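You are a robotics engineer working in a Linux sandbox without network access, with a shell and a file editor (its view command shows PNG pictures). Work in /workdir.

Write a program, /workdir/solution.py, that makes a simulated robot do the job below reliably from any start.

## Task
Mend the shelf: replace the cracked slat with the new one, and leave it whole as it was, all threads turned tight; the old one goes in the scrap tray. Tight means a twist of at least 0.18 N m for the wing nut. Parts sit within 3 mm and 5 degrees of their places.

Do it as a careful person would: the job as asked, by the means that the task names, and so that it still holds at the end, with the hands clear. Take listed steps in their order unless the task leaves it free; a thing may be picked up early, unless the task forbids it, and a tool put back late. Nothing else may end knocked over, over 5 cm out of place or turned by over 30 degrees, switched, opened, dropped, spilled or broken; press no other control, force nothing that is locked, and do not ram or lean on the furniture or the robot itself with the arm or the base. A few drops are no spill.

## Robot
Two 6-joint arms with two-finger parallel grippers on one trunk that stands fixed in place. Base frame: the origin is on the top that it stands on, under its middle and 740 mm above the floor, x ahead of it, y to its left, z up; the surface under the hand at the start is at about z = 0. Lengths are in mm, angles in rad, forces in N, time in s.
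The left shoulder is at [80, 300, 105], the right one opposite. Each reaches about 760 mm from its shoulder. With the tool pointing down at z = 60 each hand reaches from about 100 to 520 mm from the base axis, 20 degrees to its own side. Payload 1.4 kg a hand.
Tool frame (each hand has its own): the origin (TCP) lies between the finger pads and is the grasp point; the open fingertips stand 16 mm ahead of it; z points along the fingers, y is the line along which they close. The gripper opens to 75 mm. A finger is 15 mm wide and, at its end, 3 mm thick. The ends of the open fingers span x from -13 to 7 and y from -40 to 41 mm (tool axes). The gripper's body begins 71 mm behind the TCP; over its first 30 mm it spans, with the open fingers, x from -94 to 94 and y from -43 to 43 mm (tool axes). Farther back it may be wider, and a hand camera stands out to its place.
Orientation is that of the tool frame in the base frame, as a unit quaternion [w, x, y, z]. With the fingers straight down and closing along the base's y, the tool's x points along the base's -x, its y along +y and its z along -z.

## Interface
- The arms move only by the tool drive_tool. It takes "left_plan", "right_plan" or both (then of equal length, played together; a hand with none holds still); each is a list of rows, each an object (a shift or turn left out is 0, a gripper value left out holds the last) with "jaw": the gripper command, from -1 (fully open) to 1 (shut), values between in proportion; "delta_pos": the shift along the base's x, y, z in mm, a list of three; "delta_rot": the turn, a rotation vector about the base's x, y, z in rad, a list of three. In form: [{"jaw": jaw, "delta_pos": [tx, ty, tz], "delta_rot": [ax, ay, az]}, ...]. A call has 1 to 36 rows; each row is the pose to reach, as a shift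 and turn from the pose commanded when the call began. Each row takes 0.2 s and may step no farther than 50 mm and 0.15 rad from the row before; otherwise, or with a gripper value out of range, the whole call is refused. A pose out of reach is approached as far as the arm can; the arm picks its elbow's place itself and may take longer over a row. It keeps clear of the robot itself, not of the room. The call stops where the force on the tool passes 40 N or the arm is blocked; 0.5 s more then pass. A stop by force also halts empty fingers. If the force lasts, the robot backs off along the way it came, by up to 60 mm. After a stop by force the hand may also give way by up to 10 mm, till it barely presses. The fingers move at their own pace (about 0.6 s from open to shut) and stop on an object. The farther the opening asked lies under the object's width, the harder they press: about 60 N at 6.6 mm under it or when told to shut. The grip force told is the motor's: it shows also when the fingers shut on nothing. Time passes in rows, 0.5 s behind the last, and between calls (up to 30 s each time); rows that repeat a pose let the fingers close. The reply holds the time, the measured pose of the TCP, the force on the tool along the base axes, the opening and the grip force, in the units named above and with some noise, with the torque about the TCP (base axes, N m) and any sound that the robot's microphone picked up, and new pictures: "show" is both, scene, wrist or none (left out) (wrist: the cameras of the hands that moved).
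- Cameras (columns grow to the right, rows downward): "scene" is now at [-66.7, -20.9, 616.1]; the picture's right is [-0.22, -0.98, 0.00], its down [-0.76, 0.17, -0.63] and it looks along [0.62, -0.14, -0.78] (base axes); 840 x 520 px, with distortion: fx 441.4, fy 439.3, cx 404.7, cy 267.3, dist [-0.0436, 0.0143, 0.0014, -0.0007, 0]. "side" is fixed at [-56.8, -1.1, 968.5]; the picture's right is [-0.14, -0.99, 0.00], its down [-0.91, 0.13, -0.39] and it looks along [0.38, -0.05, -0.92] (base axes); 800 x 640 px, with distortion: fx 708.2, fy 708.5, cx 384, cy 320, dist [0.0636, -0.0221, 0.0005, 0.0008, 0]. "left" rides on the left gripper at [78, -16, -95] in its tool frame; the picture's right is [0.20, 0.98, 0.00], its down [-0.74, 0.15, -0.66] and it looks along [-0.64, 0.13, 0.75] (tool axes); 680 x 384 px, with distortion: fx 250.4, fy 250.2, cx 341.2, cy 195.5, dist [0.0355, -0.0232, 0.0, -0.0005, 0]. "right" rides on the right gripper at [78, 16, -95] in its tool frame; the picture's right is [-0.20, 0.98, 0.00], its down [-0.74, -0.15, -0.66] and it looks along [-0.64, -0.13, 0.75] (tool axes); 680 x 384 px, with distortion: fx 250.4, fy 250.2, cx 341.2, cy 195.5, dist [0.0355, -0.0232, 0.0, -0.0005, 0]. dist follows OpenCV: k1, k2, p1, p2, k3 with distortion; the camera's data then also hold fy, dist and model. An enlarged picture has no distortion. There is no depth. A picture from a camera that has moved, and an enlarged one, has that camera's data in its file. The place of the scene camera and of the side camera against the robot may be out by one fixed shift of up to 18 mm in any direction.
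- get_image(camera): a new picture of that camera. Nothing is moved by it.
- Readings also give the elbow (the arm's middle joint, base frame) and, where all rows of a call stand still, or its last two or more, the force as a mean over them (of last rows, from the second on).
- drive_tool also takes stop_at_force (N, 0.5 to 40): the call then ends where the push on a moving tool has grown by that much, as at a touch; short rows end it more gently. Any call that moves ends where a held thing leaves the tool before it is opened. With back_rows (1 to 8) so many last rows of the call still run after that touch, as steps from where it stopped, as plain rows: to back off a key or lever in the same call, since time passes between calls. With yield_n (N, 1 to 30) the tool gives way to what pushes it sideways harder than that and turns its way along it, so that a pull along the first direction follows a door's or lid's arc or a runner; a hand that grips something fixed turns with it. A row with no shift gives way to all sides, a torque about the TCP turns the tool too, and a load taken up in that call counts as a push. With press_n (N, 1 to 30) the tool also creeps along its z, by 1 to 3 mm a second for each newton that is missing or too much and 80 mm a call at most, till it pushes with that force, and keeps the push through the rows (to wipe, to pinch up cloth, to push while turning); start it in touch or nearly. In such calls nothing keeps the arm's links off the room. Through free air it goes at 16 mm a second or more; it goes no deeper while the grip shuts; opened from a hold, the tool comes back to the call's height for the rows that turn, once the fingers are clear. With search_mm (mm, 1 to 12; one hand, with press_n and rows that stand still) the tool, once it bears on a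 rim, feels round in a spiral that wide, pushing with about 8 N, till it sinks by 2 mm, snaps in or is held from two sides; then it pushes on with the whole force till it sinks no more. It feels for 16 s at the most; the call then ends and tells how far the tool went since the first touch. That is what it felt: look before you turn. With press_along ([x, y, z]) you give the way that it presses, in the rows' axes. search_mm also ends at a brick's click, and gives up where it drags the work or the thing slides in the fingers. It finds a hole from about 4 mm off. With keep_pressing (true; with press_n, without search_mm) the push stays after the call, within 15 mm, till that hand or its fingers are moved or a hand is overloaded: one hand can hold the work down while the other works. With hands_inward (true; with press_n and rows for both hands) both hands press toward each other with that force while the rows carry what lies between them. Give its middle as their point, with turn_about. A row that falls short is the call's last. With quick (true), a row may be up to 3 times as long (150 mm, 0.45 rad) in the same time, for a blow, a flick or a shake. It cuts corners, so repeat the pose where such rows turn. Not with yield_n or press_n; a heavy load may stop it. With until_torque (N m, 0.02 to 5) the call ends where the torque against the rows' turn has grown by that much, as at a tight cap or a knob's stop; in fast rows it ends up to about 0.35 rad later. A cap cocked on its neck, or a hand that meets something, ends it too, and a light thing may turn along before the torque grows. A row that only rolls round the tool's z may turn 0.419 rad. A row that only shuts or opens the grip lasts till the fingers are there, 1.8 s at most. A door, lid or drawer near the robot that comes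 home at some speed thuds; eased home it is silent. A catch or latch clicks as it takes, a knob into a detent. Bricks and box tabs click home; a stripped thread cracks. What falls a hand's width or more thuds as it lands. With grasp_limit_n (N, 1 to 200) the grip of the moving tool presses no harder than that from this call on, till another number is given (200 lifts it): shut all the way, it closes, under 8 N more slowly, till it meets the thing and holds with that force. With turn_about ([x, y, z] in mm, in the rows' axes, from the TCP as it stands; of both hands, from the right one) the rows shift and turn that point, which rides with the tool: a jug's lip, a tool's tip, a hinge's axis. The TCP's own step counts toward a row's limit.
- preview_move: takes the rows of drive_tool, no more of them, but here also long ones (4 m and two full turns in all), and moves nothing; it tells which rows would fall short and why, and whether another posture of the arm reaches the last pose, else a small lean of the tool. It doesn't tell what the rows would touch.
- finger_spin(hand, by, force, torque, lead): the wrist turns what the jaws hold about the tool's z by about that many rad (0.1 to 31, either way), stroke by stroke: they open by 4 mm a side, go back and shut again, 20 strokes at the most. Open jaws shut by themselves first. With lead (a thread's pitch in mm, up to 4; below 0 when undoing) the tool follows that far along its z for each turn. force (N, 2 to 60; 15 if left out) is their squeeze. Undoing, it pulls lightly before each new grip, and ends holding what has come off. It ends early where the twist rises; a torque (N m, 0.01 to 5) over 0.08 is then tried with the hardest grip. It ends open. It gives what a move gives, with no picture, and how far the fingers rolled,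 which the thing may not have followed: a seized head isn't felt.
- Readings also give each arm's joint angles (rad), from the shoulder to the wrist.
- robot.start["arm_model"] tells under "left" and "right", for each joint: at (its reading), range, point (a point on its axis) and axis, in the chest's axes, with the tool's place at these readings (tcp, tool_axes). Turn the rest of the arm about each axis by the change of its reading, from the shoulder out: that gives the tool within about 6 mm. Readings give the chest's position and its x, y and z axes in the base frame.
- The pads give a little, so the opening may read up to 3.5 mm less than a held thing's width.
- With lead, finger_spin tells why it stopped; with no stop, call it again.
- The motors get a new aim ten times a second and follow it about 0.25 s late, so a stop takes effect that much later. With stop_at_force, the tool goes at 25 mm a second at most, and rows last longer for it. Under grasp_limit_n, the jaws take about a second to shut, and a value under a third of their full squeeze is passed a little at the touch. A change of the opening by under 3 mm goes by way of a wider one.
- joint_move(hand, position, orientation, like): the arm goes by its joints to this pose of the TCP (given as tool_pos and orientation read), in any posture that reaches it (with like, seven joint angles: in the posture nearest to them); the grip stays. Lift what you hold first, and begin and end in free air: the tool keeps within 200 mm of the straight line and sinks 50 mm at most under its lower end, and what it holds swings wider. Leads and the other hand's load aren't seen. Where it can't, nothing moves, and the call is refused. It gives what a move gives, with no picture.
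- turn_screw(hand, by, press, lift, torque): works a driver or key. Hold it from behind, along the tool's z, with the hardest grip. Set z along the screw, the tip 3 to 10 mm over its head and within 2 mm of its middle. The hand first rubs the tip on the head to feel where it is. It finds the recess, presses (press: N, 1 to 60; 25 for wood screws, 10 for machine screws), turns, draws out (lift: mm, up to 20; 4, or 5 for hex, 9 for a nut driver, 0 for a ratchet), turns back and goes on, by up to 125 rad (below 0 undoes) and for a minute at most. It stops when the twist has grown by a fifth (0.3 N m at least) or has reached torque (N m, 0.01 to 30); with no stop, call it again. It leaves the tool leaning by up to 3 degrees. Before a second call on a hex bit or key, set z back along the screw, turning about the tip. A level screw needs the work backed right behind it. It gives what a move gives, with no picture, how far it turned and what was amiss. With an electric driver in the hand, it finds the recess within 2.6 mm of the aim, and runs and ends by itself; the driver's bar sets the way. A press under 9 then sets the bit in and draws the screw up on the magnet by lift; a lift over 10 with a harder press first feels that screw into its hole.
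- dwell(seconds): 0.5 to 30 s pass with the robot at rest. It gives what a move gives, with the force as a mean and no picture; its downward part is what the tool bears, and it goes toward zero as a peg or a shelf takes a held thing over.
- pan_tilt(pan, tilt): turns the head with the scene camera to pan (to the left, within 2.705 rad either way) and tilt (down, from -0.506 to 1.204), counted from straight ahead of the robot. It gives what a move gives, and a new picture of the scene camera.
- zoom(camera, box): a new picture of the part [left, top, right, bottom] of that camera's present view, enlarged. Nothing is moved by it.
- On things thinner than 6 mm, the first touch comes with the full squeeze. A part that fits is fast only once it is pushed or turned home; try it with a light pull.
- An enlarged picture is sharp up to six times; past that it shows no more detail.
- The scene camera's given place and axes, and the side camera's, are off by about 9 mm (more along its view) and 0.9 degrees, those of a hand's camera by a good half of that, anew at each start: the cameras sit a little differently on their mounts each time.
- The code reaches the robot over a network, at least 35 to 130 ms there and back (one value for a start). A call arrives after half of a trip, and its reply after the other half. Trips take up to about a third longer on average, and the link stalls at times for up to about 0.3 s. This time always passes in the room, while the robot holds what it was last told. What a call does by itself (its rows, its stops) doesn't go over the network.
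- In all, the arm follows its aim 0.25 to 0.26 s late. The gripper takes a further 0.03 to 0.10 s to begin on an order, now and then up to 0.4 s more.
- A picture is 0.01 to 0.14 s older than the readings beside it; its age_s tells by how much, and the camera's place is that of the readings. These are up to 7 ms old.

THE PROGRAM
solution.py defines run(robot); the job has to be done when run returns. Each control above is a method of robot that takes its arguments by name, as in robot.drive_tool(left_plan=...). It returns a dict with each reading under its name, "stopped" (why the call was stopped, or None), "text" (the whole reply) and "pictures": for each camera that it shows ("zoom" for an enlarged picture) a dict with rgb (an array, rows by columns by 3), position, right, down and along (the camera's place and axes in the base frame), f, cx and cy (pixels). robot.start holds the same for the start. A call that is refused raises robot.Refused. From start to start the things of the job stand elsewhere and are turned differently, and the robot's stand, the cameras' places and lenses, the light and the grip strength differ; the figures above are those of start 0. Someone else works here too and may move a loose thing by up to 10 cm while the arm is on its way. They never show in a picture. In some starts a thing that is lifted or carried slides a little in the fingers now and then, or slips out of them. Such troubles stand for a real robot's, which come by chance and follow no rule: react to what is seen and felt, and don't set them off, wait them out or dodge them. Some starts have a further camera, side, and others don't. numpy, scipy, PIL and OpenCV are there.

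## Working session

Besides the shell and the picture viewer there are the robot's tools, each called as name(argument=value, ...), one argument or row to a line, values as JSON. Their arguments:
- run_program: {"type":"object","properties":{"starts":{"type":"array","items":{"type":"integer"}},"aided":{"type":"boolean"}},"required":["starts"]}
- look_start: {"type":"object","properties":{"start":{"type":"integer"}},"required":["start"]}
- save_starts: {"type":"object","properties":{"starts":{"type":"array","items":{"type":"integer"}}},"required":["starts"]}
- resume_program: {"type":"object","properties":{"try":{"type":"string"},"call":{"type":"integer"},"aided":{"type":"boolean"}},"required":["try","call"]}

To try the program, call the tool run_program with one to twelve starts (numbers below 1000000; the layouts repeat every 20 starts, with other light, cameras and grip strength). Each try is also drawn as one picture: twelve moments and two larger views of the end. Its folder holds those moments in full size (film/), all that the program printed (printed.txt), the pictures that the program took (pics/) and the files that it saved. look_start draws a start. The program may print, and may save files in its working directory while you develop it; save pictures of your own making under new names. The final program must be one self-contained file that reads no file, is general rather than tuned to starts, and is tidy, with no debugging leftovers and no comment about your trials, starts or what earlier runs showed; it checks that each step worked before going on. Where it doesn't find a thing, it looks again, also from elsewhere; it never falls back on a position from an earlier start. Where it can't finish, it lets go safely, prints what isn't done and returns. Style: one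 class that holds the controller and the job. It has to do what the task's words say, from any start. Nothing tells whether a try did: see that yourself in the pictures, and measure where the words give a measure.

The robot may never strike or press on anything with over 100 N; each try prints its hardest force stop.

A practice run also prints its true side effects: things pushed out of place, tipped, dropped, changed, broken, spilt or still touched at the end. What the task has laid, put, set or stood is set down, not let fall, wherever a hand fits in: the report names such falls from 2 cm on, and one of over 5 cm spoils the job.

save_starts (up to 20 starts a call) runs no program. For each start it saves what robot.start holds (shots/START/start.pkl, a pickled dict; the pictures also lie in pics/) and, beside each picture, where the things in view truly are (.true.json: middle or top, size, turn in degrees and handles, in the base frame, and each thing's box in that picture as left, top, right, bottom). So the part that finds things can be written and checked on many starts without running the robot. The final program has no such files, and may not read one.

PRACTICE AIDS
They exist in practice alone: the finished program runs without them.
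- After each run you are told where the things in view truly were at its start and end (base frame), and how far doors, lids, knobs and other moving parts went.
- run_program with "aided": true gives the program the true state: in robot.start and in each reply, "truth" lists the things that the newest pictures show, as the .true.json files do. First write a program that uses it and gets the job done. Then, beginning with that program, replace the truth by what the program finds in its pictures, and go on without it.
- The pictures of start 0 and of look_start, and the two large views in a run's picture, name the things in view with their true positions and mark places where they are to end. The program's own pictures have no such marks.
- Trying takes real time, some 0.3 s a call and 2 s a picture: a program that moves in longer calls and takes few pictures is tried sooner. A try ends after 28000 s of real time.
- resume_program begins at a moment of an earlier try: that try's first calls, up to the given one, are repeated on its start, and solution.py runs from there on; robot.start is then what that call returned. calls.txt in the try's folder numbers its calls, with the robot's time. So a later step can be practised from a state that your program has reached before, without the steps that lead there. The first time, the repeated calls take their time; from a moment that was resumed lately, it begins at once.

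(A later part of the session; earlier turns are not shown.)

```bash
cd /workdir && wc -l src/*.py && cat src/a_geom.py src/b_ctrl.py
```

```text
  473 src/a_geom.py
  282 src/b_ctrl.py
  199 src/c_look.py
  355 src/d_handle.py
  145 src/e_nut.py
  155 src/f_job.py
 1609 total
"""Replaces the cracked slat of a slatted shelf.

Lengths are in mm.  Poses are 4 x 4 matrices in the shelf's own frame: the origin is on the table
under its middle, x runs along the slats away from the robot, y along the battens to the left.
"""
from itertools import chain, combinations, islice, product
from types import SimpleNamespace

import cv2
import numpy as np
from numpy.linalg import inv, norm
from scipy.optimize import linprog
from scipy.spatial import ConvexHull
from scipy.spatial.transform import Rotation


# ---------------------------------------------------------------- poses

def rot(vector):
    return Rotation.from_rotvec(vector).as_matrix()


def rotvec(matrix):
    return Rotation.from_matrix(matrix).as_rotvec()


def rot_z(angle):
    return rot([0, 0, angle])


def pose(position=(0, 0, 0), axes=np.eye(3)):
    matrix = np.eye(4)
    matrix[:3, :3], matrix[:3, 3] = axes, position
    return matrix


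def apply(matrix, points):
    return np.asarray(points, float) @ matrix[:3, :3].T + matrix[:3, 3]


def nudged(matrix, step):
    """The pose shifted by step[:3] and turned about its own origin by step[3:]."""
    return pose(matrix[:3, 3] + step[:3], rot(step[3:]) @ matrix[:3, :3])


def step_between(start, end):
    return np.r_[end[:3, 3] - start[:3, 3], rotvec(end[:3, :3] @ start[:3, :3].T)]


def raised(matrix, height):
    return pose((0, 0, height)) @ matrix


def yaw_of(matrix):
    return np.arctan2(matrix[1, 0] - matrix[0, 1], matrix[0, 0] + matrix[1, 1])


def tilt_of(matrix):
    return np.arccos(np.clip(matrix[2, 2], -1, 1))


def levelled(matrix, height=0.0):
    return pose((*matrix[:2, 3], height), rot_z(yaw_of(matrix)))


def pivoted(matrix, point, turn):
    """The pose turned about a point by a rotation vector."""
    return pose(point, rot(turn)) @ pose(-point) @ matrix


def wrap(angle, period=2 * np.pi):
    return (angle + period / 2) % period - period / 2


def unit(vectors):
    return vectors / (norm(vectors, axis=-1, keepdims=True) + 1e-12)


def spread(shift, degrees, axes=np.eye(3)):
    """Covariance of a pose from its standard deviations along and about the given axes."""
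    sigma = np.r_[np.broadcast_to(shift, 3), np.radians(np.broadcast_to(degrees, 3))]
    turn = np.kron(np.eye(2), axes)
    return turn @ np.diag(sigma ** 2) @ turn.T


# ---------------------------------------------------------------- shapes

def solid(corners, colour):
    """A convex solid: its face planes, and a point on every millimetre of its edges."""
    corners = np.array(corners, float)
    hull = ConvexHull(corners)
    planes = []
    for plane in hull.equations:
        if all(plane[:3] @ known[:3] < 1 - 1e-9 for known in planes):
            planes.append(plane)
    planes = np.array(planes)
    on_face = np.abs(corners @ planes[:, :3].T + planes[:, 3]) < 1e-4
    points, tangents, faces, numbers = [], [], [], []
    for a, b in combinations(hull.vertices, 2):
        shared = np.flatnonzero(on_face[a] & on_face[b])
        if len(shared) >= 2:
            edge = corners[b] - corners[a]
            count = max(1, int(norm(edge)))
            points.append(corners[a] + np.outer((np.arange(count) + 0.5) / count, edge))
            tangents.append(np.tile(unit(edge), (count, 1)))
            faces.append(np.tile(shared[:2], (count, 1)))
            numbers.append(np.arange(count) - count // 2)
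    faces = np.vstack(faces)
    return SimpleNamespace(
        planes=planes, points=np.vstack(points), tangents=np.vstack(tangents), faces=faces,
        numbers=np.concatenate(numbers), colour=np.array(colour, float), shiny=colour is STEEL,
        sharp=(planes[faces[:, 0], :3] * planes[faces[:, 1], :3]).sum(1) < 0.6,
        low=corners.min(0), high=corners.max(0))


def block(xs, ys, zs, colour):
    return solid(list(product(xs, ys, zs)), colour)


def drum(x, y, radius, zs, colour, sides=24):
    angles = np.arange(sides) * 2 * np.pi / sides
    return solid([(x + radius * np.cos(a), y + radius * np.sin(a), z) for a in angles for z in zs], colour)


def body(shape, where, **facts):
    return SimpleNamespace(shape=shape, pose=where, **facts)


def sized_body(shape, where, **facts):
    """A body with points on its edges, and its size: half its length, half its width and its height."""
    return body(shape, where, size=np.max([piece.high for piece in shape], axis=0),
                points=np.vstack([piece.points[::3] for piece in shape]), **facts)


def underside(thing, where):
    return apply(where, thing.points)[:, 2].min()


def distance_to(things, points):
    """The least level distance from the points to the ground that the things cover."""
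    beyond = [np.abs(apply(inv(levelled(thing.pose)), points)[:, :2]) - thing.size[:2] for thing in things]
    return norm(np.maximum(beyond, 0), axis=2).min()


GREY, BLACK, STEEL, RED = (135, 138, 133), (42, 42, 42), (150, 148, 142), (175, 50, 42)
PINE, OLD_PINE, BEECH, WALNUT, OAK = (200, 155, 88), (128, 115, 90), (180, 120, 70), (112, 62, 44), (160, 118, 64)
SIDES = (-1, 1)

STUD_X, DOWEL_Y, SLAT_YS = 94.0, 138.0, (-99.0, -33.0, 33.0, 99.0)
TRAY_Z, POCKET_Z, RAIL_Z, DOWEL_Z, BATTEN_Z, COLLAR_Z, STUD_Z = 4.0, 20.0, 32.0, 42.0, 46.0, 54.0, 63.0
THREAD_Z, PITCH = 61.4, 1.25
BACK_X, RIGHT_Y, ZENITH = 140.0, -530.0, np.array([0, 0, 1e5])


def frame_shape():
    shape = []
    walls = np.r_[-160, np.add.outer(SLAT_YS, (-22.6, 22.6)).ravel(), 160].reshape(-1, 2)
    for s in SIDES:
        shape += [block((s * 80, s * 110), (-160, 160), (0, POCKET_Z), WALNUT),
                  block((s * 104, s * 110), (-160, 160), (POCKET_Z, RAIL_Z), WALNUT),
                  block((-80, 80), (s * 140, s * 160), (0, RAIL_Z), WALNUT),
                  block((s * 111, s * 129), (-70, 70), (0, 12), OAK),
                  block((-50, 50), (s * 161, s * 179), (0, 12), OAK),
                  drum(s * STUD_X, 0, 4, (RAIL_Z, STUD_Z), STEEL, 16)]
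        shape += [block((s * 80, s * 104), ys, (POCKET_Z, RAIL_Z), WALNUT) for ys in walls]
        shape += [drum(s * STUD_X, t * DOWEL_Y, 3, (RAIL_Z, DOWEL_Z), PINE, 12) for t in SIDES]
    return shape


def nut_shape():
    outline = [(7.2, 1.5), (13, 3.2), (20.5, 12.3), (20.5, 18.2), (17, 21.2), (12.3, 20.3), (7.2, 11.3)]
    wings = [solid([(x, s * y, z) for x in (-1.6, 1.6) for y, z in outline], STEEL) for s in SIDES]
    return [drum(0, 0, 8.4, (0, 11.2), STEEL), drum(0, 0, 4.35, (11, 11.25), STEEL, 16)] + wings


def finger_shape(side):
    """A finger of the shut gripper; each section gives z, then the span in x and the span in y."""
    sections = [(16, (-5.5, 4.2), (0.8, 2.4)), (13.2, (-6.5, 7), (0, 2.85)), (-12.5, (-26, 6.9), (0.45, 7.4)),
                (-48, (-58.8, 7.6), (3, 21.8)), (-60, (-67, 6.5), (3.2, 24))]
    rings = [[(x, side * y, z) for x in xs for y in ys] for z, xs, ys in sections]
    return [solid(a + b, BLACK) for a, b in zip(rings, rings[1:])]


TABLE = [block((-900, 900), (-900, 900), (-10, 0), GREY)]
FRAME = frame_shape()
SLAT = [block((-103.5, 103.5), (-22, 22), (0, 12), PINE)]
OLD_SLAT = [block((-103.5, 103.5), (-22, 22), (0, 12), OLD_PINE)]
BATTEN = [block((-14, 14), (-152, 152), (0, 14), BEECH)] + [
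    drum(0, y, radius, (13, 14.05), np.multiply(BEECH, 0.35), 16) for y, radius in ((-DOWEL_Y, 3.8), (0, 4.8), (DOWEL_Y, 3.8))]
COLLAR = [drum(0, 0, 12, (0, 8), BLACK, 32)]
NUT = nut_shape()
TRAY = [block((-130, 130), (-55, 55), (0, TRAY_Z), RED)] + [wall for s in SIDES for wall in (
    block((-125, 125), (s * 57, s * 60), (0, 35), RED), block((s * 132, s * 135), (-50, 50), (0, 35), RED))]
FINGERS = {side: finger_shape(side) for side in SIDES}
PALM = [block((-90, 4), (-45, 45), (-90, -60), BLACK)]
HOUSING = [block((-94, 94), (-45, 45), (-110, -71), BLACK)]
LEAFLET = [solid([(x, s * 230, z) for x, z in ((-105, 0), (105, 0), (105, 280)) for s in SIDES], GREY)]
POST = [drum(0, 0, 56, (0, 600), BLACK, 8)]
MOUNT = [block((-38, 38), (-103, 103), (0, 4), BLACK), drum(0, 0, 42, (0, 150), BLACK, 8)]
LINK = [drum(0, 0, 36, (-30, 30), BLACK, 8)]


def cast(eye, rays, bodies):
    """What each ray meets first: its distance, its shaded colour and the body's number."""
    depth, owner = np.full(len(rays), np.inf), np.full(len(rays), -1)
    colour = np.tile(np.array(GREY, float), (len(rays), 1))
    for number, thing in enumerate(bodies):
        origin, local = apply(inv(thing.pose), eye), rays @ thing.pose[:3, :3] + 1e-12
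        for part in thing.shape:
            low, high = (part.low - origin) / local, (part.high - origin) / local
            enter = np.minimum(low, high).max(1)
            near = np.flatnonzero((enter <= np.maximum(low, high).min(1)) & (enter < depth))
            slope = local[near] @ part.planes[:, :3].T + 1e-15
            reach = -(part.planes[:, :3] @ origin + part.planes[:, 3]) / slope
            entries = np.where(slope < 0, reach, -np.inf)
            enter, face = entries.max(1), entries.argmax(1)
            met = (enter > 0) & (enter < np.where(slope > 0, reach, np.inf).min(1)) & (enter < depth[near])
            upward = part.planes[face[met], :3] @ thing.pose[2, :3]
            depth[near[met]], owner[near[met]] = enter[met], number
            colour[near[met]] = np.outer(0.58 + 0.42 * np.maximum(upward, 0), part.colour)
    return depth, colour, owner


# ---------------------------------------------------------------- pictures

def view_of(picture):
    """A picture with its lens, and the camera's pose as the robot tells it."""
    left, _, right = np.linalg.svd(np.column_stack([picture[axis] for axis in ("right", "down", "along")]))
    rgb = np.asarray(picture["rgb"], np.float32)
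    return SimpleNamespace(
        rgb=cv2.GaussianBlur(rgb, (0, 0), 0.8), pose=pose(picture["position"], left @ right),
        focal=np.array([picture["f"], picture.get("fy", picture["f"])]), dist=picture.get("dist"),
        centre=np.array([picture["cx"], picture["cy"]]), size=np.array(rgb.shape[1::-1]))


def project(view, points):
    local = (np.asarray(points, float) - view.pose[:3, 3]) @ view.pose[:3, :3]
    depth = np.maximum(local[..., 2], 1.0)
    x, y = local[..., 0] / depth, local[..., 1] / depth
    if view.dist is not None:
        k1, k2, p1, p2, k3 = view.dist
        r2 = np.minimum(x * x + y * y, 3.0)
        gain = 1 + r2 * (k1 + r2 * (k2 + r2 * k3)) + np.clip(2 * p1 * y + 2 * p2 * x, -0.1, 0.1)
        x, y = x * gain + p2 * r2, y * gain + p1 * r2
    return np.stack([x, y], -1) * view.focal + view.centre


def rays_through(view, pixels):
    flat = (np.asarray(pixels, float).reshape(-1, 2) - view.centre) / view.focal
    if view.dist is not None and len(flat):
        flat = cv2.undistortPoints(flat[:, None], np.eye(3), np.asarray(view.dist, float))[:, 0]
    return unit(np.c_[flat, np.ones(len(flat))]) @ view.pose[:3, :3].T


def in_picture(view, pixels, margin=3):
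    return ((pixels > margin) & (pixels < view.size - 1 - margin)).all(-1)


def sample(image, pixels):
    pixels = np.clip(pixels, -1e4, 1e4).astype(np.float32)
    return cv2.remap(image, pixels[..., 0], pixels[..., 1], cv2.INTER_LINEAR, borderMode=cv2.BORDER_REPLICATE)


def tint(rgb):
    """Warmth, redness and (weighted less) brightness, on a log scale so that the light cancels out."""
    r, g, b = np.moveaxis(np.log(np.asarray(rgb, np.float32) + 8), -1, 0)
    return np.stack([r - b, 1.5 * (r - g) - 0.5 * (r - b), 0.15 * (r + g + b)], -1)


def visible_edges(view, subjects, others, spacing=6.0):
    """Points on the subjects' edges that show in the view, with their tangents and expected contrast.

    Steel mirrors what is round it, so its contrast is not known: it is given as zero.
    """
    eye, rows = view.pose[:3, 3], []
    for thing in subjects:
        origin = apply(inv(thing.pose), eye)
        for part in thing.shape:
            facing = (part.planes[:, :3] @ origin + part.planes[:, 3] > 0)[part.faces].sum(1)
            shown = (facing == 1) | ((facing == 2) & part.sharp)
            rows.append((apply(thing.pose, part.points[shown]), part.tangents[shown] @ thing.pose[:3, :3].T,
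                         part.numbers[shown], np.full(shown.sum(), part.shiny)))
    points, tangents, numbers, shiny = (np.concatenate(column) for column in zip(*rows))
    pixels = project(view, points)
    along = project(view, points + tangents) - pixels
    stride = 2 ** np.clip(np.round(np.log2(spacing / (norm(along, axis=1) + 1e-6))), 0, 6).astype(int)
    keep = in_picture(view, pixels) & (numbers % stride == 0) & ((points - eye) @ view.pose[:3, 2] > 20)
    points, tangents, pixels, shiny = points[keep], tangents[keep], pixels[keep], shiny[keep]
    across = unit(along[keep])[:, ::-1] * (-1, 1)
    rays = np.vstack([unit(points - eye), rays_through(view, pixels + 1.5 * across), rays_through(view, pixels - 1.5 * across)])
    depth, colour, _ = cast(eye, rays, subjects + others)
    _, ahead, behind = np.split(tint(colour), 3)
    contrast = (ahead - behind) * ~shiny[:, None]
    keep = (depth[:len(points)] > norm(points - eye, axis=1) - np.where(shiny, 0.03, 0.7)) & (shiny | (norm(contrast, axis=1) > 0.12))
    return points[keep], tangents[keep], contrast[keep]


def clearness(contrast):
    """How surely edges of that contrast show in a picture."""
    return np.where(contrast.any(1), np.minimum(norm(contrast, axis=1), 0.7), 0.4)


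def change_along(change, contrast):
    """The part of each change of tint that goes the expected way."""
    return np.where(contrast.any(-1), (change * unit(contrast)).sum(-1), norm(change, axis=-1))


def match_edges(view, pixels, across, contrast, reach):
    """How far across each expected edge the picture has one of that kind, and whether it has any."""
    offsets = np.arange(-2 * reach - 6, 2 * reach + 7) / 2
    strip = sample(view.rgb, pixels[:, None] + offsets[:, None] * across[:, None])
    tints = tint(strip)
    change, offsets = tints[:, 2:] - tints[:, :-2], offsets[1:-1]
    likeness = np.maximum(change_along(unit(change), contrast[:, None]), 0)
    strength = norm(change, axis=2) * likeness ** 2
    slope = norm(strip[:, 2:] - strip[:, :-2], axis=2)
    peak = (slope >= np.roll(slope, 1, 1)) & (slope > np.roll(slope, -1, 1)) & (np.abs(offsets) <= reach)
    score = peak * np.sqrt(strength) * np.exp(-0.7 * (offsets / reach) ** 2)
    row, best = np.arange(len(pixels)), np.clip(score.argmax(1), 1, len(offsets) - 2)
    before, at, after = slope[row, best - 1], slope[row, best], slope[row, best + 1]
    fraction = np.clip(0.5 * (before - after) / (before - 2 * at + after - 1e-6), -0.5, 0.5)
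    return offsets[best] + 0.5 * fraction, peak[row, best] & (strength[row, best] > 0.025) & (at > 3)


def fit_edges(view, subjects, others, pivot, prior, start=np.zeros(6), reaches=(8, 5, 3, 2), spacing=6.0):
    """The rigid step about the pivot that lays the subjects' edges on those of the picture.
< truncated lines 335-507 >
...."""
    return [SimpleNamespace(width=width, yaw=np.radians(yaw), point=np.array(point, float)) for point in points for yaw in yaws]


def hand_at(point, yaw, lean):
    return pose(point, hand_axes(yaw, lean)) @ pose((0, 0, -PAD))


HUB_HOLDS, WING_HOLDS = holds(16, (67.5, -67.5, 112.5, -112.5), [(0, 0, 7)]), holds(41, (0, 180), [(0, 0, 14)])
HALF_TURNS, ANY_TURNS = np.radians([0, 180]), np.radians(np.arange(0, 360, 45))
ON_SIDE = rot([0, np.pi / 2, 0])

# A part counts as seen when a share of its edges shows: "likely" where it is expected, "sure" elsewhere.
# A small part may have tumbled: then it lies in one of its "tumbles", and its "side_holds" serve to grip it.
KINDS = {
    "slat": dict(shape=SLAT, small=False, likely=0.38, sure=0.56, turns=HALF_TURNS,
                 holds=holds(44, (0, 180), [(x, 0, 7) for x in (0, -35, 35, -70, 70)])),
    "batten": dict(shape=BATTEN, small=False, likely=0.38, sure=0.58, turns=HALF_TURNS,
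                   holds=holds(28, (90, -90), [(0, y, 8) for y in (0, -35, 35, -80, 80)])),
    "collar": dict(shape=COLLAR, small=True, likely=0.42, sure=0.58, turns=ANY_TURNS,
                   holds=holds(23.5, range(0, 360, 45), [(0, 0, 5.3)]), tumbles=[ON_SIDE],
                   side_holds=holds(23.5, (0, 180), [(0, 0, 4)]) + holds(8, (90, -90), [(0, 0, 4)])),
    "wing nut": dict(shape=NUT, small=True, likely=0.72, sure=0.76, turns=ANY_TURNS, holds=HUB_HOLDS,
                     tumbles=[ON_SIDE @ rot_z(roll) for roll in (-0.33, 0, 0.33)] + [rot([0, 2.165, 0])],
                     side_holds=holds(40, (0, 180), [(0, 0, 15)]) + holds(13, (90, -90), [(0, 0, 6)])),
    "scrap tray": dict(shape=TRAY, small=False, likely=0.38, sure=0.5)}


def new_part(name, home):
    return sized_body(where=pose(home), name=name, home=pose(home), seated=False, trail=[], **KINDS[name])


def tumbled(part):
    return part.small and tilt_of(part.pose) > 0.6


def berth(on, offset, rim=0.0, slack=15.0):
    """Where a part is to lie: its pose on another thing, the height of what it must clear, and how exactly."""
    return SimpleNamespace(on=on, offset=offset, rim=rim, slack=slack, snug=slack < 5)


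class ShelfMender:
    def __init__(self, robot):
        self.robot, self.readings = robot, dict(robot.start)
        self.base, self.head = pose(), pose()
        self.frame, self.table = sized_body(FRAME, pose()), body(TABLE, pose())
        self.slats = [new_part("slat", (0, y, POCKET_Z)) for y in SLAT_YS]
        self.battens = [new_part("batten", (s * STUD_X, 0, RAIL_Z)) for s in SIDES]
        self.collars = [new_part("collar", (s * STUD_X, 0, BATTEN_Z)) for s in SIDES]
        self.nuts = [new_part("wing nut", (s * STUD_X, 0, COLLAR_Z)) for s in SIDES]
        self.parts = self.slats + self.battens + self.collars + self.nuts
        for part in self.slats + self.battens + self.collars:
            part.seated = True
        self.arms = [self.make_arm(name) for name in ("right", "left")]
        self.working = self.arms[0]
        self.old_slat = self.new_slat = self.tray = self.scrap = None
        self.fixtures, self.bookings = [], []

    # ------------------------------------------------------------ kinematics

    def make_arm(self, name):
        model = self.readings["arm_model"][name]
        chest = np.array(self.readings["chest position"])
        points, axes = np.array(model["point"])[JOINTS] + chest, np.array(model["axis"])[JOINTS]
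        tool = pose(model["tcp"] + chest, np.transpose(model["tool_axes"]))
        wrist = points[5] + axes[5] * ((points[4] - points[5]) @ axes[5])
        arm = SimpleNamespace(
            name=name, foot=np.r_[points[0, :2], points[1, 2]], wrist=apply(inv(tool), wrist),
            links=[norm((points[1] - points[0])[:2]), *norm(np.diff([*points[1:4], wrist], axis=0), axis=1)],
            signs=np.sign(axes[range(6), [2, 1, 1, 1, 0, 2]]), errors=np.zeros(len(ERROR_SIGMA) + 6),
            doubt=np.diag(np.r_[ERROR_SIGMA, PLAY_SIGMA] ** 2), held=None, grip=None, first_grip=None, gap=OPEN, ready=False)
        ends = arm.signs[:, None] * (np.array(model["range"])[JOINTS] - np.array(model["at"])[JOINTS, None])
        arm.limits = np.sort(self.posture(arm, tool).angles[:, None] + ends, axis=1)
        arm.aim = arm.last_look = arm.rest = self.reading(arm)
        arm.lens = view_of(self.readings["pictures"][name])
        arm.mount = inv(arm.aim) @ arm.lens.pose
        return arm

    def posture(self, arm, reading):
        """The joint angles, joint places and Jacobian that go with a tool pose as the motors read it."""
        tool = inv(self.base) @ reading
        offset, upper, fore, drop = arm.links
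        wrist = apply(tool, arm.wrist) - arm.foot
        swing = np.arctan2(wrist[1], wrist[0])
        pitch, sway, roll = Rotation.from_matrix(rot_z(-swing) @ tool[:3, :3] @ DOWN).as_euler("YXZ")
        wrist = np.array([norm(wrist[:2]), 0, wrist[2]])
        knuckle = wrist + drop * np.array([np.sin(pitch), 0, np.cos(pitch)])
        span = np.hypot(knuckle[0] - offset, knuckle[2])
        bend = np.arccos(np.clip((span ** 2 - upper ** 2 - fore ** 2) / (2 * upper * fore), -1, 1))
        raising = np.arctan2(knuckle[0] - offset, knuckle[2]) - np.arctan2(fore * np.sin(bend), upper + fore * np.cos(bend))
        elbow = (offset + upper * np.sin(raising), 0, upper * np.cos(raising))
        plane = self.base @ pose(arm.foot, rot_z(swing))
        places = apply(plane, [(0, 0, 0), (offset, 0, 0), elbow, knuckle, wrist, wrist])
        axes = np.array([(0, 0, 1), *[(0, 1, 0)] * 3, (np.cos(pitch), 0, -np.sin(pitch))]) @ plane[:3, :3].T
        axes = np.vstack([axes, -reading[:3, 2]])
        return SimpleNamespace(angles=np.array([swing, raising, bend, pitch - raising - bend, sway, roll]), places=places,
                               axes=axes, jacobian=np.c_[np.cross(axes, reading[:3, 3] - places), axes].T)

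    def room(self, arm, target):
        """The least margin (rad) of the joints to their ends, the elbow to straight or the wall, and the hand to the robot."""
        reading = self.reading_for(arm, target, 1)
        posture, hand = self.posture(arm, reading), apply(inv(self.base) @ reading, [(0, 0, PAD), arm.mount[:3, 3], (-44, 0, -90)])
        to_foot = norm(hand - np.clip(hand, arm.foot * (1, 1, 0), arm.foot), axis=1) - (90, 97, 143)
        to_post = norm(hand[:, :2], axis=1) - (98, 48, 0)
        return min(*(posture.angles - arm.limits[:, 0]), *(arm.limits[:, 1] - posture.angles), 0.5 * (posture.angles[2] - 0.25),
                   (posture.places[2, 1] - RIGHT_Y) / arm.links[1], *to_foot / 100, *to_post / 100)

    def error_terms(self, arm, reading):
        """How joint offsets, the stand's place, sag, the tool's seat and play each move the tool."""
        posture, tool = self.posture(arm, reading), reading[:3, 3]
        stand = np.r_[np.cross(np.eye(3), tool - posture.places[0]).T, np.eye(3)]
        moments = np.cross(apply(reading, (-40, 0, -110)) - posture.places, (0, 0, -1))
        sag = posture.jacobian * (moments * posture.axes).sum(1) / 250
        return np.c_[posture.jacobian, np.eye(6)[:, :3], stand, sag[:, [1, 2, 4]], np.kron(np.eye(2), reading[:3, :3]), np.eye(6)]

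    def reading(self, arm):
        w, x, y, z = self.readings[arm.name + "_orientation"]
        return self.base @ pose(self.readings[arm.name + "_tool_pos"], Rotation.from_quat([x, y, z, w]).as_matrix())

    def corrected(self, arm, reading):
        return nudged(reading, self.error_terms(arm, reading) @ arm.errors)

    def tool(self, arm):
        """Where the tool truly is, as far as is known."""
        return self.corrected(arm, self.reading(arm))

    def aimed(self, arm):
        """Where the tool would truly come to rest if nothing held it."""
        return self.corrected(arm, arm.aim)

    def reading_for(self, arm, target, rounds=3):
        reading = target
        for _ in range(rounds):
            reading = nudged(target, -self.error_terms(arm, reading) @ arm.errors)
        return reading

    def opening(self, arm):
        return self.readings[arm.name + "_finger_gap"]

    def torque(self, arm):
        """The torque against a clockwise turn about the vertical."""
        return self.readings[arm.name + "_wrist_torque"][2]

    # ------------------------------------------------------------ moving

    def send(self, arm, aims, gap=None, **options):
        """Plays poses, given as the motors should read them, as rows.  Returns why the robot stopped, if it did."""
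        arm.gap = arm.gap if gap is None else gap
        jaw = float(np.clip(1 - 2 * arm.gap / OPEN, -1, 1))
        for first in range(0, len(aims), 36):
            batch = aims[first:first + 36]
            steps = [step_between(arm.aim, aim).reshape(2, 3) @ self.base[:3, :3] for aim in batch]
            plan = [{"jaw": jaw, "delta_pos": shift.tolist(), "delta_rot": turn.tolist()} for shift, turn in steps]
            self.readings.update(self.robot.drive_tool(**{arm.name + "_plan": plan}, **options))
            short = "short" in self.readings["text"] or norm(step_between(batch[-1], self.reading(arm)) * LEVERS) > 35
            stopped = self.readings["stopped"] or (SHORT if short else None)
            arm.aim = self.reading(arm) if stopped else batch[-1]
            if arm.held is not None:
                self.follow_held(arm, stopped or "")
            if stopped:
                return stopped
        return None

    def follow_held(self, arm, stopped):
        """Keeps the held part's pose up with the hand, and checks that it is still there."""
        part = arm.held
        part.trail, part.pose = [part.pose], self.tool(arm) @ arm.grip
        if "left the tool" in stopped or self.opening(arm) < arm.width - 3:
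            arm.held = None
            raise Setback(f"the {part.name} slipped out of the fingers")

    def path(self, arm, targets, pace=30.0, turning=0.14):
        """Rows that lead through true tool poses in straight lines."""
        aims = [arm.aim]
        for target in targets:
            start = aims[-1]
            step = step_between(start, self.reading_for(arm, target))
            count = int(max(norm(step[:3]) / pace, norm(step[3:]) / turning)) + 1
            aims += [nudged(start, step * (k + 1) / count) for k in range(count)]
        return aims[1:]

    def shiver(self, arm, aim):
        """Rows that rock every joint less and less, so that friction leaves it where it is aimed."""
        swing = self.posture(arm, aim).jacobian @ ROCKING
        return [nudged(aim, swing * share) for share in (1, -1, 0.85, -0.8, 0.7, -0.6, 0.5, -0.4, 0.2, 0)]

    def settle(self, arm, targets=(), pace=30.0, **options):
        """Moves through the targets and lets the joints come to rest free of friction."""
        aims = self.path(arm, targets, pace) or [arm.aim]
        return self.send(arm, aims + self.shiver(arm, aims[-1]), **options)

    def reach(self, arm, target, tolerance=1.6, pace=30.0, **options):
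        """Brings the tool to a pose in free air."""
        for _ in range(3):
            stopped = self.settle(arm, self.swing(arm, self.aimed(arm), target), pace, **options)
            arm.aim = nudged(arm.aim, 0.7 * step_between(arm.aim, self.reading(arm)))
            miss = step_between(self.tool(arm), target)
            if stopped or max(norm(miss[:3]), 100 * norm(miss[3:])) < tolerance:
                break
        return stopped

    def eased(self, arm, target, least=0.04):
        """The pose with the tool leaning and turning towards the arm's foot as little as the joints allow."""
        bearing = self.bearing(arm, target[:3, 3])
        way = np.sign(wrap(bearing - yaw_of(target[:3, :3] @ DOWN)))
        turns = sorted(product([0], np.arange(-14, 7) * 0.05, way * np.arange(7) * 0.1), key=norm)
        options = (nudged(target, np.r_[0, 0, 0, rot_z(bearing) @ turn]) for turn in turns)
        return next((option for option in options if self.room(arm, option) > least), target)

    def outside(self, arm, target):
        """The pose moved out from the arm's foot and from the head's post, if it is too near to pass them."""
        for centre, radius in ((arm.foot, 195), ((0, 0, 0), 135)):
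            offset = (target[:3, 3] - apply(self.base, centre)) * (1, 1, 0)
            target = pose(unit(offset) * max(0, radius - norm(offset))) @ target
        return target

    def bearing(self, arm, point):
        x, y, _ = point - apply(self.base, arm.foot)
        return np.arctan2(y, x)

    def turn_between(self, arm, start, end):
        """The change of yaw from one tool pose to another, the way round that the wrist allows."""
        bearings = [self.bearing(arm, tool[:3, 3]) for tool in (start, end)]
        first, last = (bearing + wrap(yaw_of(tool[:3, :3] @ DOWN) - bearing) for bearing, tool in zip(bearings, (start, end)))
        return last - first

    def swing(self, arm, start, end):
        """Poses on the way from one tool pose to another."""
        spin = np.r_[0, 0, 0, 0, 0, self.turn_between(arm, start, end)]
        rest = step_between(start, nudged(end, -spin))
        count = int(max(norm(rest[:3]) / 56, (abs(spin[5]) + norm(rest[3:])) / 0.26)) + 1
        return [nudged(nudged(start, rest * share), spin * share) for share in np.arange(1, count + 1) / count]

    def route(self, arm, target, height):
        """Poses that lead up, across and down.  On a long way the hand keeps clear of what stands behind the shelf."""
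        stops = start, end = [raised(tool, max(0, height - tool[2, 3])) for tool in (self.aimed(arm), target)]
        if norm(step_between(start, end) * (1, 1, 0, 50, 50, 50)) > 80:
            stops[1:1] = [pose((min(0, -15 - tool[0, 3]), np.clip(other[1, 3] - tool[1, 3], -40, 40), 0)) @ tool
                          for tool, other in ((start, end), (end, start))]
        between = [self.outside(arm, tool) for a, b in zip(stops, stops[1:]) for tool in self.swing(arm, a, b)]
        return [self.eased(arm, start), *(self.eased(arm, tool, 0.1) for tool in between[:-1]), self.eased(arm, end), self.eased(arm, target)]

    def travel(self, arm, target, height=112.0, **options):
        """Goes over everything on the table to a pose; if something stops the arm, it tries again, higher."""
        for _ in range(3):
            stopped = self.settle(arm, self.route(arm, target, height), **options)
            arm.aim = self.reading(arm)
            if not stopped or norm(step_between(self.tool(arm), target) * LEVERS) < 20:
                return
            height += 30 * (stopped != SHORT)
        raise Setback(f"the {arm.name} arm is blocked")

    def ease(self, arm, targets):
        """Moves slowly, the joints rocking so that friction does not pull the tool off its line."""
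        aims = self.path(arm, targets, 2.0, 0.1)
        rocked = [self.shiver(arm, aim)[4 + k % 2] for k, aim in enumerate(aims[::-1])][::-1]
        return self.send(arm, rocked + self.shiver(arm, aims[-1])[5:])
```

```bash
cd /workdir && cat src/c_look.py
```

```text
    # ------------------------------------------------------------ looking

    @staticmethod
    def finger_bodies(tool, gap):
        return [body(FINGERS[s], tool @ pose((0, s * gap / 2, 0))) for s in SIDES]

    def hand_bodies(self, arm):
        return self.finger_bodies(self.tool(arm), self.opening(arm)) + [body(PALM, self.tool(arm))]

    def arm_bodies(self, arm):
        joints = self.posture(arm, self.reading(arm)).places[:5]
        return [body(LINK, pose(point)) for a, b in zip(joints, joints[1:]) for point in np.linspace(a, b, 6)]

    def landmarks(self):
        return [self.frame] + [part for part in self.parts if part.seated]

    def scenery(self, subjects):
        return [thing for thing in [self.frame, self.table] + self.parts if all(thing is not subject for subject in subjects)]

    def bystanders(self, subjects):
        """Everything but the subjects: what may hide them or show behind them."""
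        return self.scenery(subjects) + [piece for arm in self.arms for piece in self.hand_bodies(arm)]

    def clearance(self, points, part):
        """How high points are over whatever, other than the part, lies under them."""
        return cast(ZENITH, unit(points - ZENITH), self.scenery([part]) + self.fixtures)[0] - norm(points - ZENITH, axis=1)

    def hand_picture(self, arm, point=None, enlarged=1.0):
        """A new view of a hand's camera, truly placed, enlarged round a point."""
        lens = arm.lens
        lens.pose = self.tool(arm) @ arm.mount
        if enlarged == 1.0:
            view = view_of(self.robot.get_image(camera=arm.name)["pictures"][arm.name])
        else:
            half = lens.size / enlarged / 2
            middle = np.clip(project(lens, point), half, lens.size - half)
            box = [int(edge) for edge in np.r_[middle - half, middle + half].round()]
            view = view_of(self.robot.zoom(camera=arm.name, box=box)["pictures"]["zoom"])
        view.pose = lens.pose
        return view

    def overviews(self):
        """New views of the table from the head, turned this way and that, and from the side camera if there is one."""
        for pan in (0.0, -0.45, 0.45):
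            yield view_of(self.robot.pan_tilt(pan=pan, tilt=0.95)["pictures"]["scene"])
        if "side" in self.robot.start["pictures"]:
            yield view_of(self.robot.get_image(camera="side")["pictures"]["side"])

    def calibrate_camera(self, arm):
        """Finds how the hand's camera truly sits, from the outline of the open fingers."""
        tool = self.tool(arm)
        view = self.hand_picture(arm, apply(tool, (0, 0, -15)), 1.6)
        fingers = [body(finger.shape[:3], finger.pose) for finger in self.finger_bodies(tool, self.opening(arm))]
        fit = best_fit(view, fingers, [], tool[:3, 3], spread(8, (0.6, 0.3, 0.6), tool[:3, :3]), True)
        if fit.share > 0.55:
            arm.mount = inv(nudged(tool, fit.step)) @ view.pose
        return fit.share > 0.55

    def look(self, arm, point=None, enlarged=1.0):
        """Takes a picture with the hand's camera and learns from the shelf in it where the hand truly is."""
        reading = self.reading(arm)
        travel = step_between(arm.last_look, reading)
        memory = 0.8 * np.exp(-norm(travel[:3]) / 100 - norm(travel[3:]))
        fading = np.r_[np.ones(len(ERROR_SIGMA)), np.full(6, memory)]
        arm.errors, arm.last_look = arm.errors * fading, reading
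        arm.doubt = arm.doubt * np.outer(fading, fading) + np.diag(np.r_[0 * ERROR_SIGMA, PLAY_SIGMA] ** 2) * (1 - memory ** 2)
        view, terms = self.hand_picture(arm, point, enlarged), self.error_terms(arm, reading)
        prior, marks = terms @ arm.doubt @ terms.T, self.landmarks()
        arguments = view, marks, self.bystanders(marks), self.tool(arm)[:3, 3]
        fit = best_fit(*arguments, prior + spread(0.5, 0.1), np.trace(prior[:3, :3]) > 9)
        if fit.share < 0.5:
            fit = max(fit, best_fit(*arguments, prior + spread(3, 0.7), True), key=lambda f: f.count)
        view.placed = fit.count > 60 and fit.share > (0.42 if fit.count < 250 else 0.3)
        if view.placed:
            information = inv(inv(fit.information + 1e-3 * inv(prior)) + spread(0.1, 0.05))
            arm.doubt = inv(inv(arm.doubt) + terms.T @ information @ terms)
            arm.errors = arm.errors - arm.doubt @ terms.T @ information @ fit.step
            view.pose = self.tool(arm) @ arm.mount
        view.doubt, view.hand = terms @ arm.doubt @ terms.T, self.hand_bodies(arm)
        if arm.held is not None:
            arm.held.pose = self.tool(arm) @ arm.grip
        return view

    def locate(self, arm, part, prior):
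        """Tells whether the hand's camera shows a part within the prior or, clearly better, near it; notes its pose."""
        point, held = apply(part.pose, (0, 0, 8)), part is arm.held
        view = self.look(arm, point, 2.0 if part.small and distance_to([self.frame], [point]) == 0 else 1.0)
        others, prior, wider = self.bystanders([part]), prior + view.doubt * (not held), 25 * prior + view.doubt
        if part.small:
            view = self.hand_picture(arm, point, 3.5)
        fit = fit_shape(view, part.shape, part.pose, others, prior)
        if fit.share < 0.8:
            tool = self.tool(arm)
            swung = [pivoted(part.pose, apply(tool, (0, 0, PAD)), tool[:3, 1] * angle) for angle in np.arange(-0.8, 0.81, 0.1)]
            options = [fit_shape(view, part.shape, guess, others, 9 * prior) for guess in swung if held]
            other = max(options + [fit_shape(view, part.shape, part.pose, others, wider, True)], key=lambda f: f.share * (f.count > 20))
            if other.share > max(part.sure, fit.share + 0.15):
                fit = other
        if not (part.small or part.seated or held):
            fit = fit_ends(view, part, fit, others, prior)
        found = fit.share > part.likely and fit.count > 20
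        if found:
            part.pose = fit.pose
        return found

    # ------------------------------------------------------------ searching

    def fallen(self, part, where):
        """The pose in which a part comes to rest when it drops straight down; a long one tips on what lies under it."""
        if part.small:
            return raised(where, -self.clearance(apply(where, part.points), part).min())
        level, sole = levelled(where), part.points[part.points[:, 2] < 0.1] * (1 - 3 / part.size)
        rise, along, across = linprog((1, 0, 0), -np.c_[np.ones(len(sole)), sole[:, :2]], self.clearance(apply(level, sole), part),
                                      bounds=[(None, None), (-0.6, 0.6), (-0.6, 0.6)]).x
        return level @ pose((0, 0, rise), rot((across, -along, 0)))

    def on_table(self, view, part, region):
        """A score and a pose for the likeliest place of a flat part on the table."""
        others = self.bystanders([part, self.table]) + self.fixtures + [link for arm in self.arms for link in self.arm_bodies(arm)]
        yaws = yaw_of(part.pose) + np.radians(np.arange(-90, 90, 6))
        return find_flat(view, [body(part.shape, pose())], part.size, region, yaws, others)

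    def choose_pose(self, view, part, guesses, prior):
        """Tells whether a part surely shows, lying on something, near one of the guessed poses; notes its pose."""
        others = self.bystanders([part])
        if len(guesses) > 5:
            fits = [fit_shape(view, part.shape, guess, others, prior) for guess in guesses]
            guesses = [guesses[k] for k in np.argsort([-fit.share for fit in fits])[:5]]
        fits = [fit_shape(view, part.shape, guess, others, prior, True) for guess in guesses]
        for fit in sorted(fits, key=lambda option: -option.share):
            lying = fit.pose[2, 3] < self.fallen(part, fit.pose)[2, 3] + 8
            if fit.share > part.sure and fit.count > 20 and lying and novelty(view, body(part.shape, fit.pose), others) > 0.35:
                part.pose = (fit if part.small else fit_ends(view, part, fit, others, prior)).pose
                return True
        return False

    def spot_long(self, view, part, place):
        """Tells whether a long part shows on the table near a place, or on whatever lies at that place."""
        score, flat = self.on_table(view, part, (place[:2, 3], (240, 240)))
        return ((score > 0.5 and self.choose_pose(view, part, [flat], spread((7, 7, 0.3), (0.2, 0.2, 3)) + view.doubt))
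                or self.choose_pose(view, part, [self.fallen(part, guess) for guess in (place, flat)], spread((12, 12, 3), (4, 4, 7))))

    def spot_small(self, arm, view, part, place):
        """Tells whether a small part shows, either way up, at a place or where the view has something unexplained."""
        strange = [point for point in strange_spots(view, self.bystanders([part]), 8) if distance_to(self.fixtures, [point]) > 0]
        attitudes = [rot_z(yaw) for yaw in np.radians(np.arange(0, 180 if part.shape is NUT else 1, 30))]
        attitudes += [rot_z(yaw) @ tumble for yaw in np.radians(np.arange(0, 360, 30)) for tumble in part.tumbles]
        for point in sorted(strange[:5], key=lambda p: norm(p - place[:3, 3])) + [self.fallen(part, place)[:3, 3]]:
            guesses = [self.fallen(part, pose(point, axes) @ pose((0, 0, -0.4 * part.size[2]))) for axes in attitudes]
            if self.choose_pose(self.hand_picture(arm, point, 3.5), part, guesses, spread((7, 7, 3), (5, 5, 12))):
                return True
        return False

    def spot(self, arm, part, place):
        """Tells whether a part shows anywhere near a place in the hand's view; notes its pose."""
        view = self.look(arm)
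        return self.spot_small(arm, view, part, place) if part.small else self.spot_long(view, part, place)

    def likely_places(self, part):
        """Where to look for a part: where it last was, where the overviews show its like, then all over the table."""
        if any(part is known for known in self.parts):
            yield from part.trail + [part.pose]
        if not part.small:
            self.withdraw()
            for view in self.overviews():
                view.pose = self.head @ view.pose
                score, guess = self.on_table(view, part, ((-30, 0), (320, 560)))
                if score > 0.3:
                    yield guess
        points = sorted(product((30, -160), (0, -170, -340, 170, 340), [0]), key=lambda point: norm(point - part.pose[:3, 3]))
        yield from map(pose, points)

    def hover_poses(self, arm, part, point, yaw):
        """Poses from which the hand's camera sees a part at a point, from three sides, clear of the fingers."""
        bearing, broadside = self.bearing(arm, point), yaw + np.pi / 2 * (part.size[0] > part.size[1])
        for heading in bearing + wrap(broadside - bearing + np.radians([0, 60, -60]), np.pi):
            options = [pose(point, rot(rot_z(bearing) @ (0, -lean, 0)) @ hand_axes(heading, 0)) @ pose((0.42 * height - 40, 0, -height))
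                       for height in ((104, 75) if part.small else (170, 135, 104, 75)) for lean in np.radians([0, 10, 20, 30, -15, -30])]
            yield from [tool for tool in options if self.room(arm, tool) > LEAST_ROOM][:1]

    def search(self, part, places=None):
        """Finds a part by hovering over one likely place after another."""
        tried = []
        for place in places or self.likely_places(part):
            point = np.clip(place[:3, 3], (-260, -420, RAIL_Z), (BACK_X, 420, RAIL_Z))
            if any(norm(point - other) < 30 for other in tried):
                continue
            tried.append(point)
            arm = min(self.arms, key=lambda a: norm(point - apply(self.base, a.foot)) - 60 * (a is self.working))
            for tool in self.hover_poses(arm, part, point, yaw_of(place)):
                self.engage(arm)
                self.travel(arm, tool, gap=OPEN)
                if self.spot(arm, part, place):
                    part.trail = []
                    return
        if part.small and distance_to([self.frame], [part.pose[:3, 3]]) == 0:
            part.pose = pose(np.clip(part.pose[:3, 3], (-60, -120, 0), (60, 120, 0)))
        raise Setback(f"the {part.name} is not to be found")
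```

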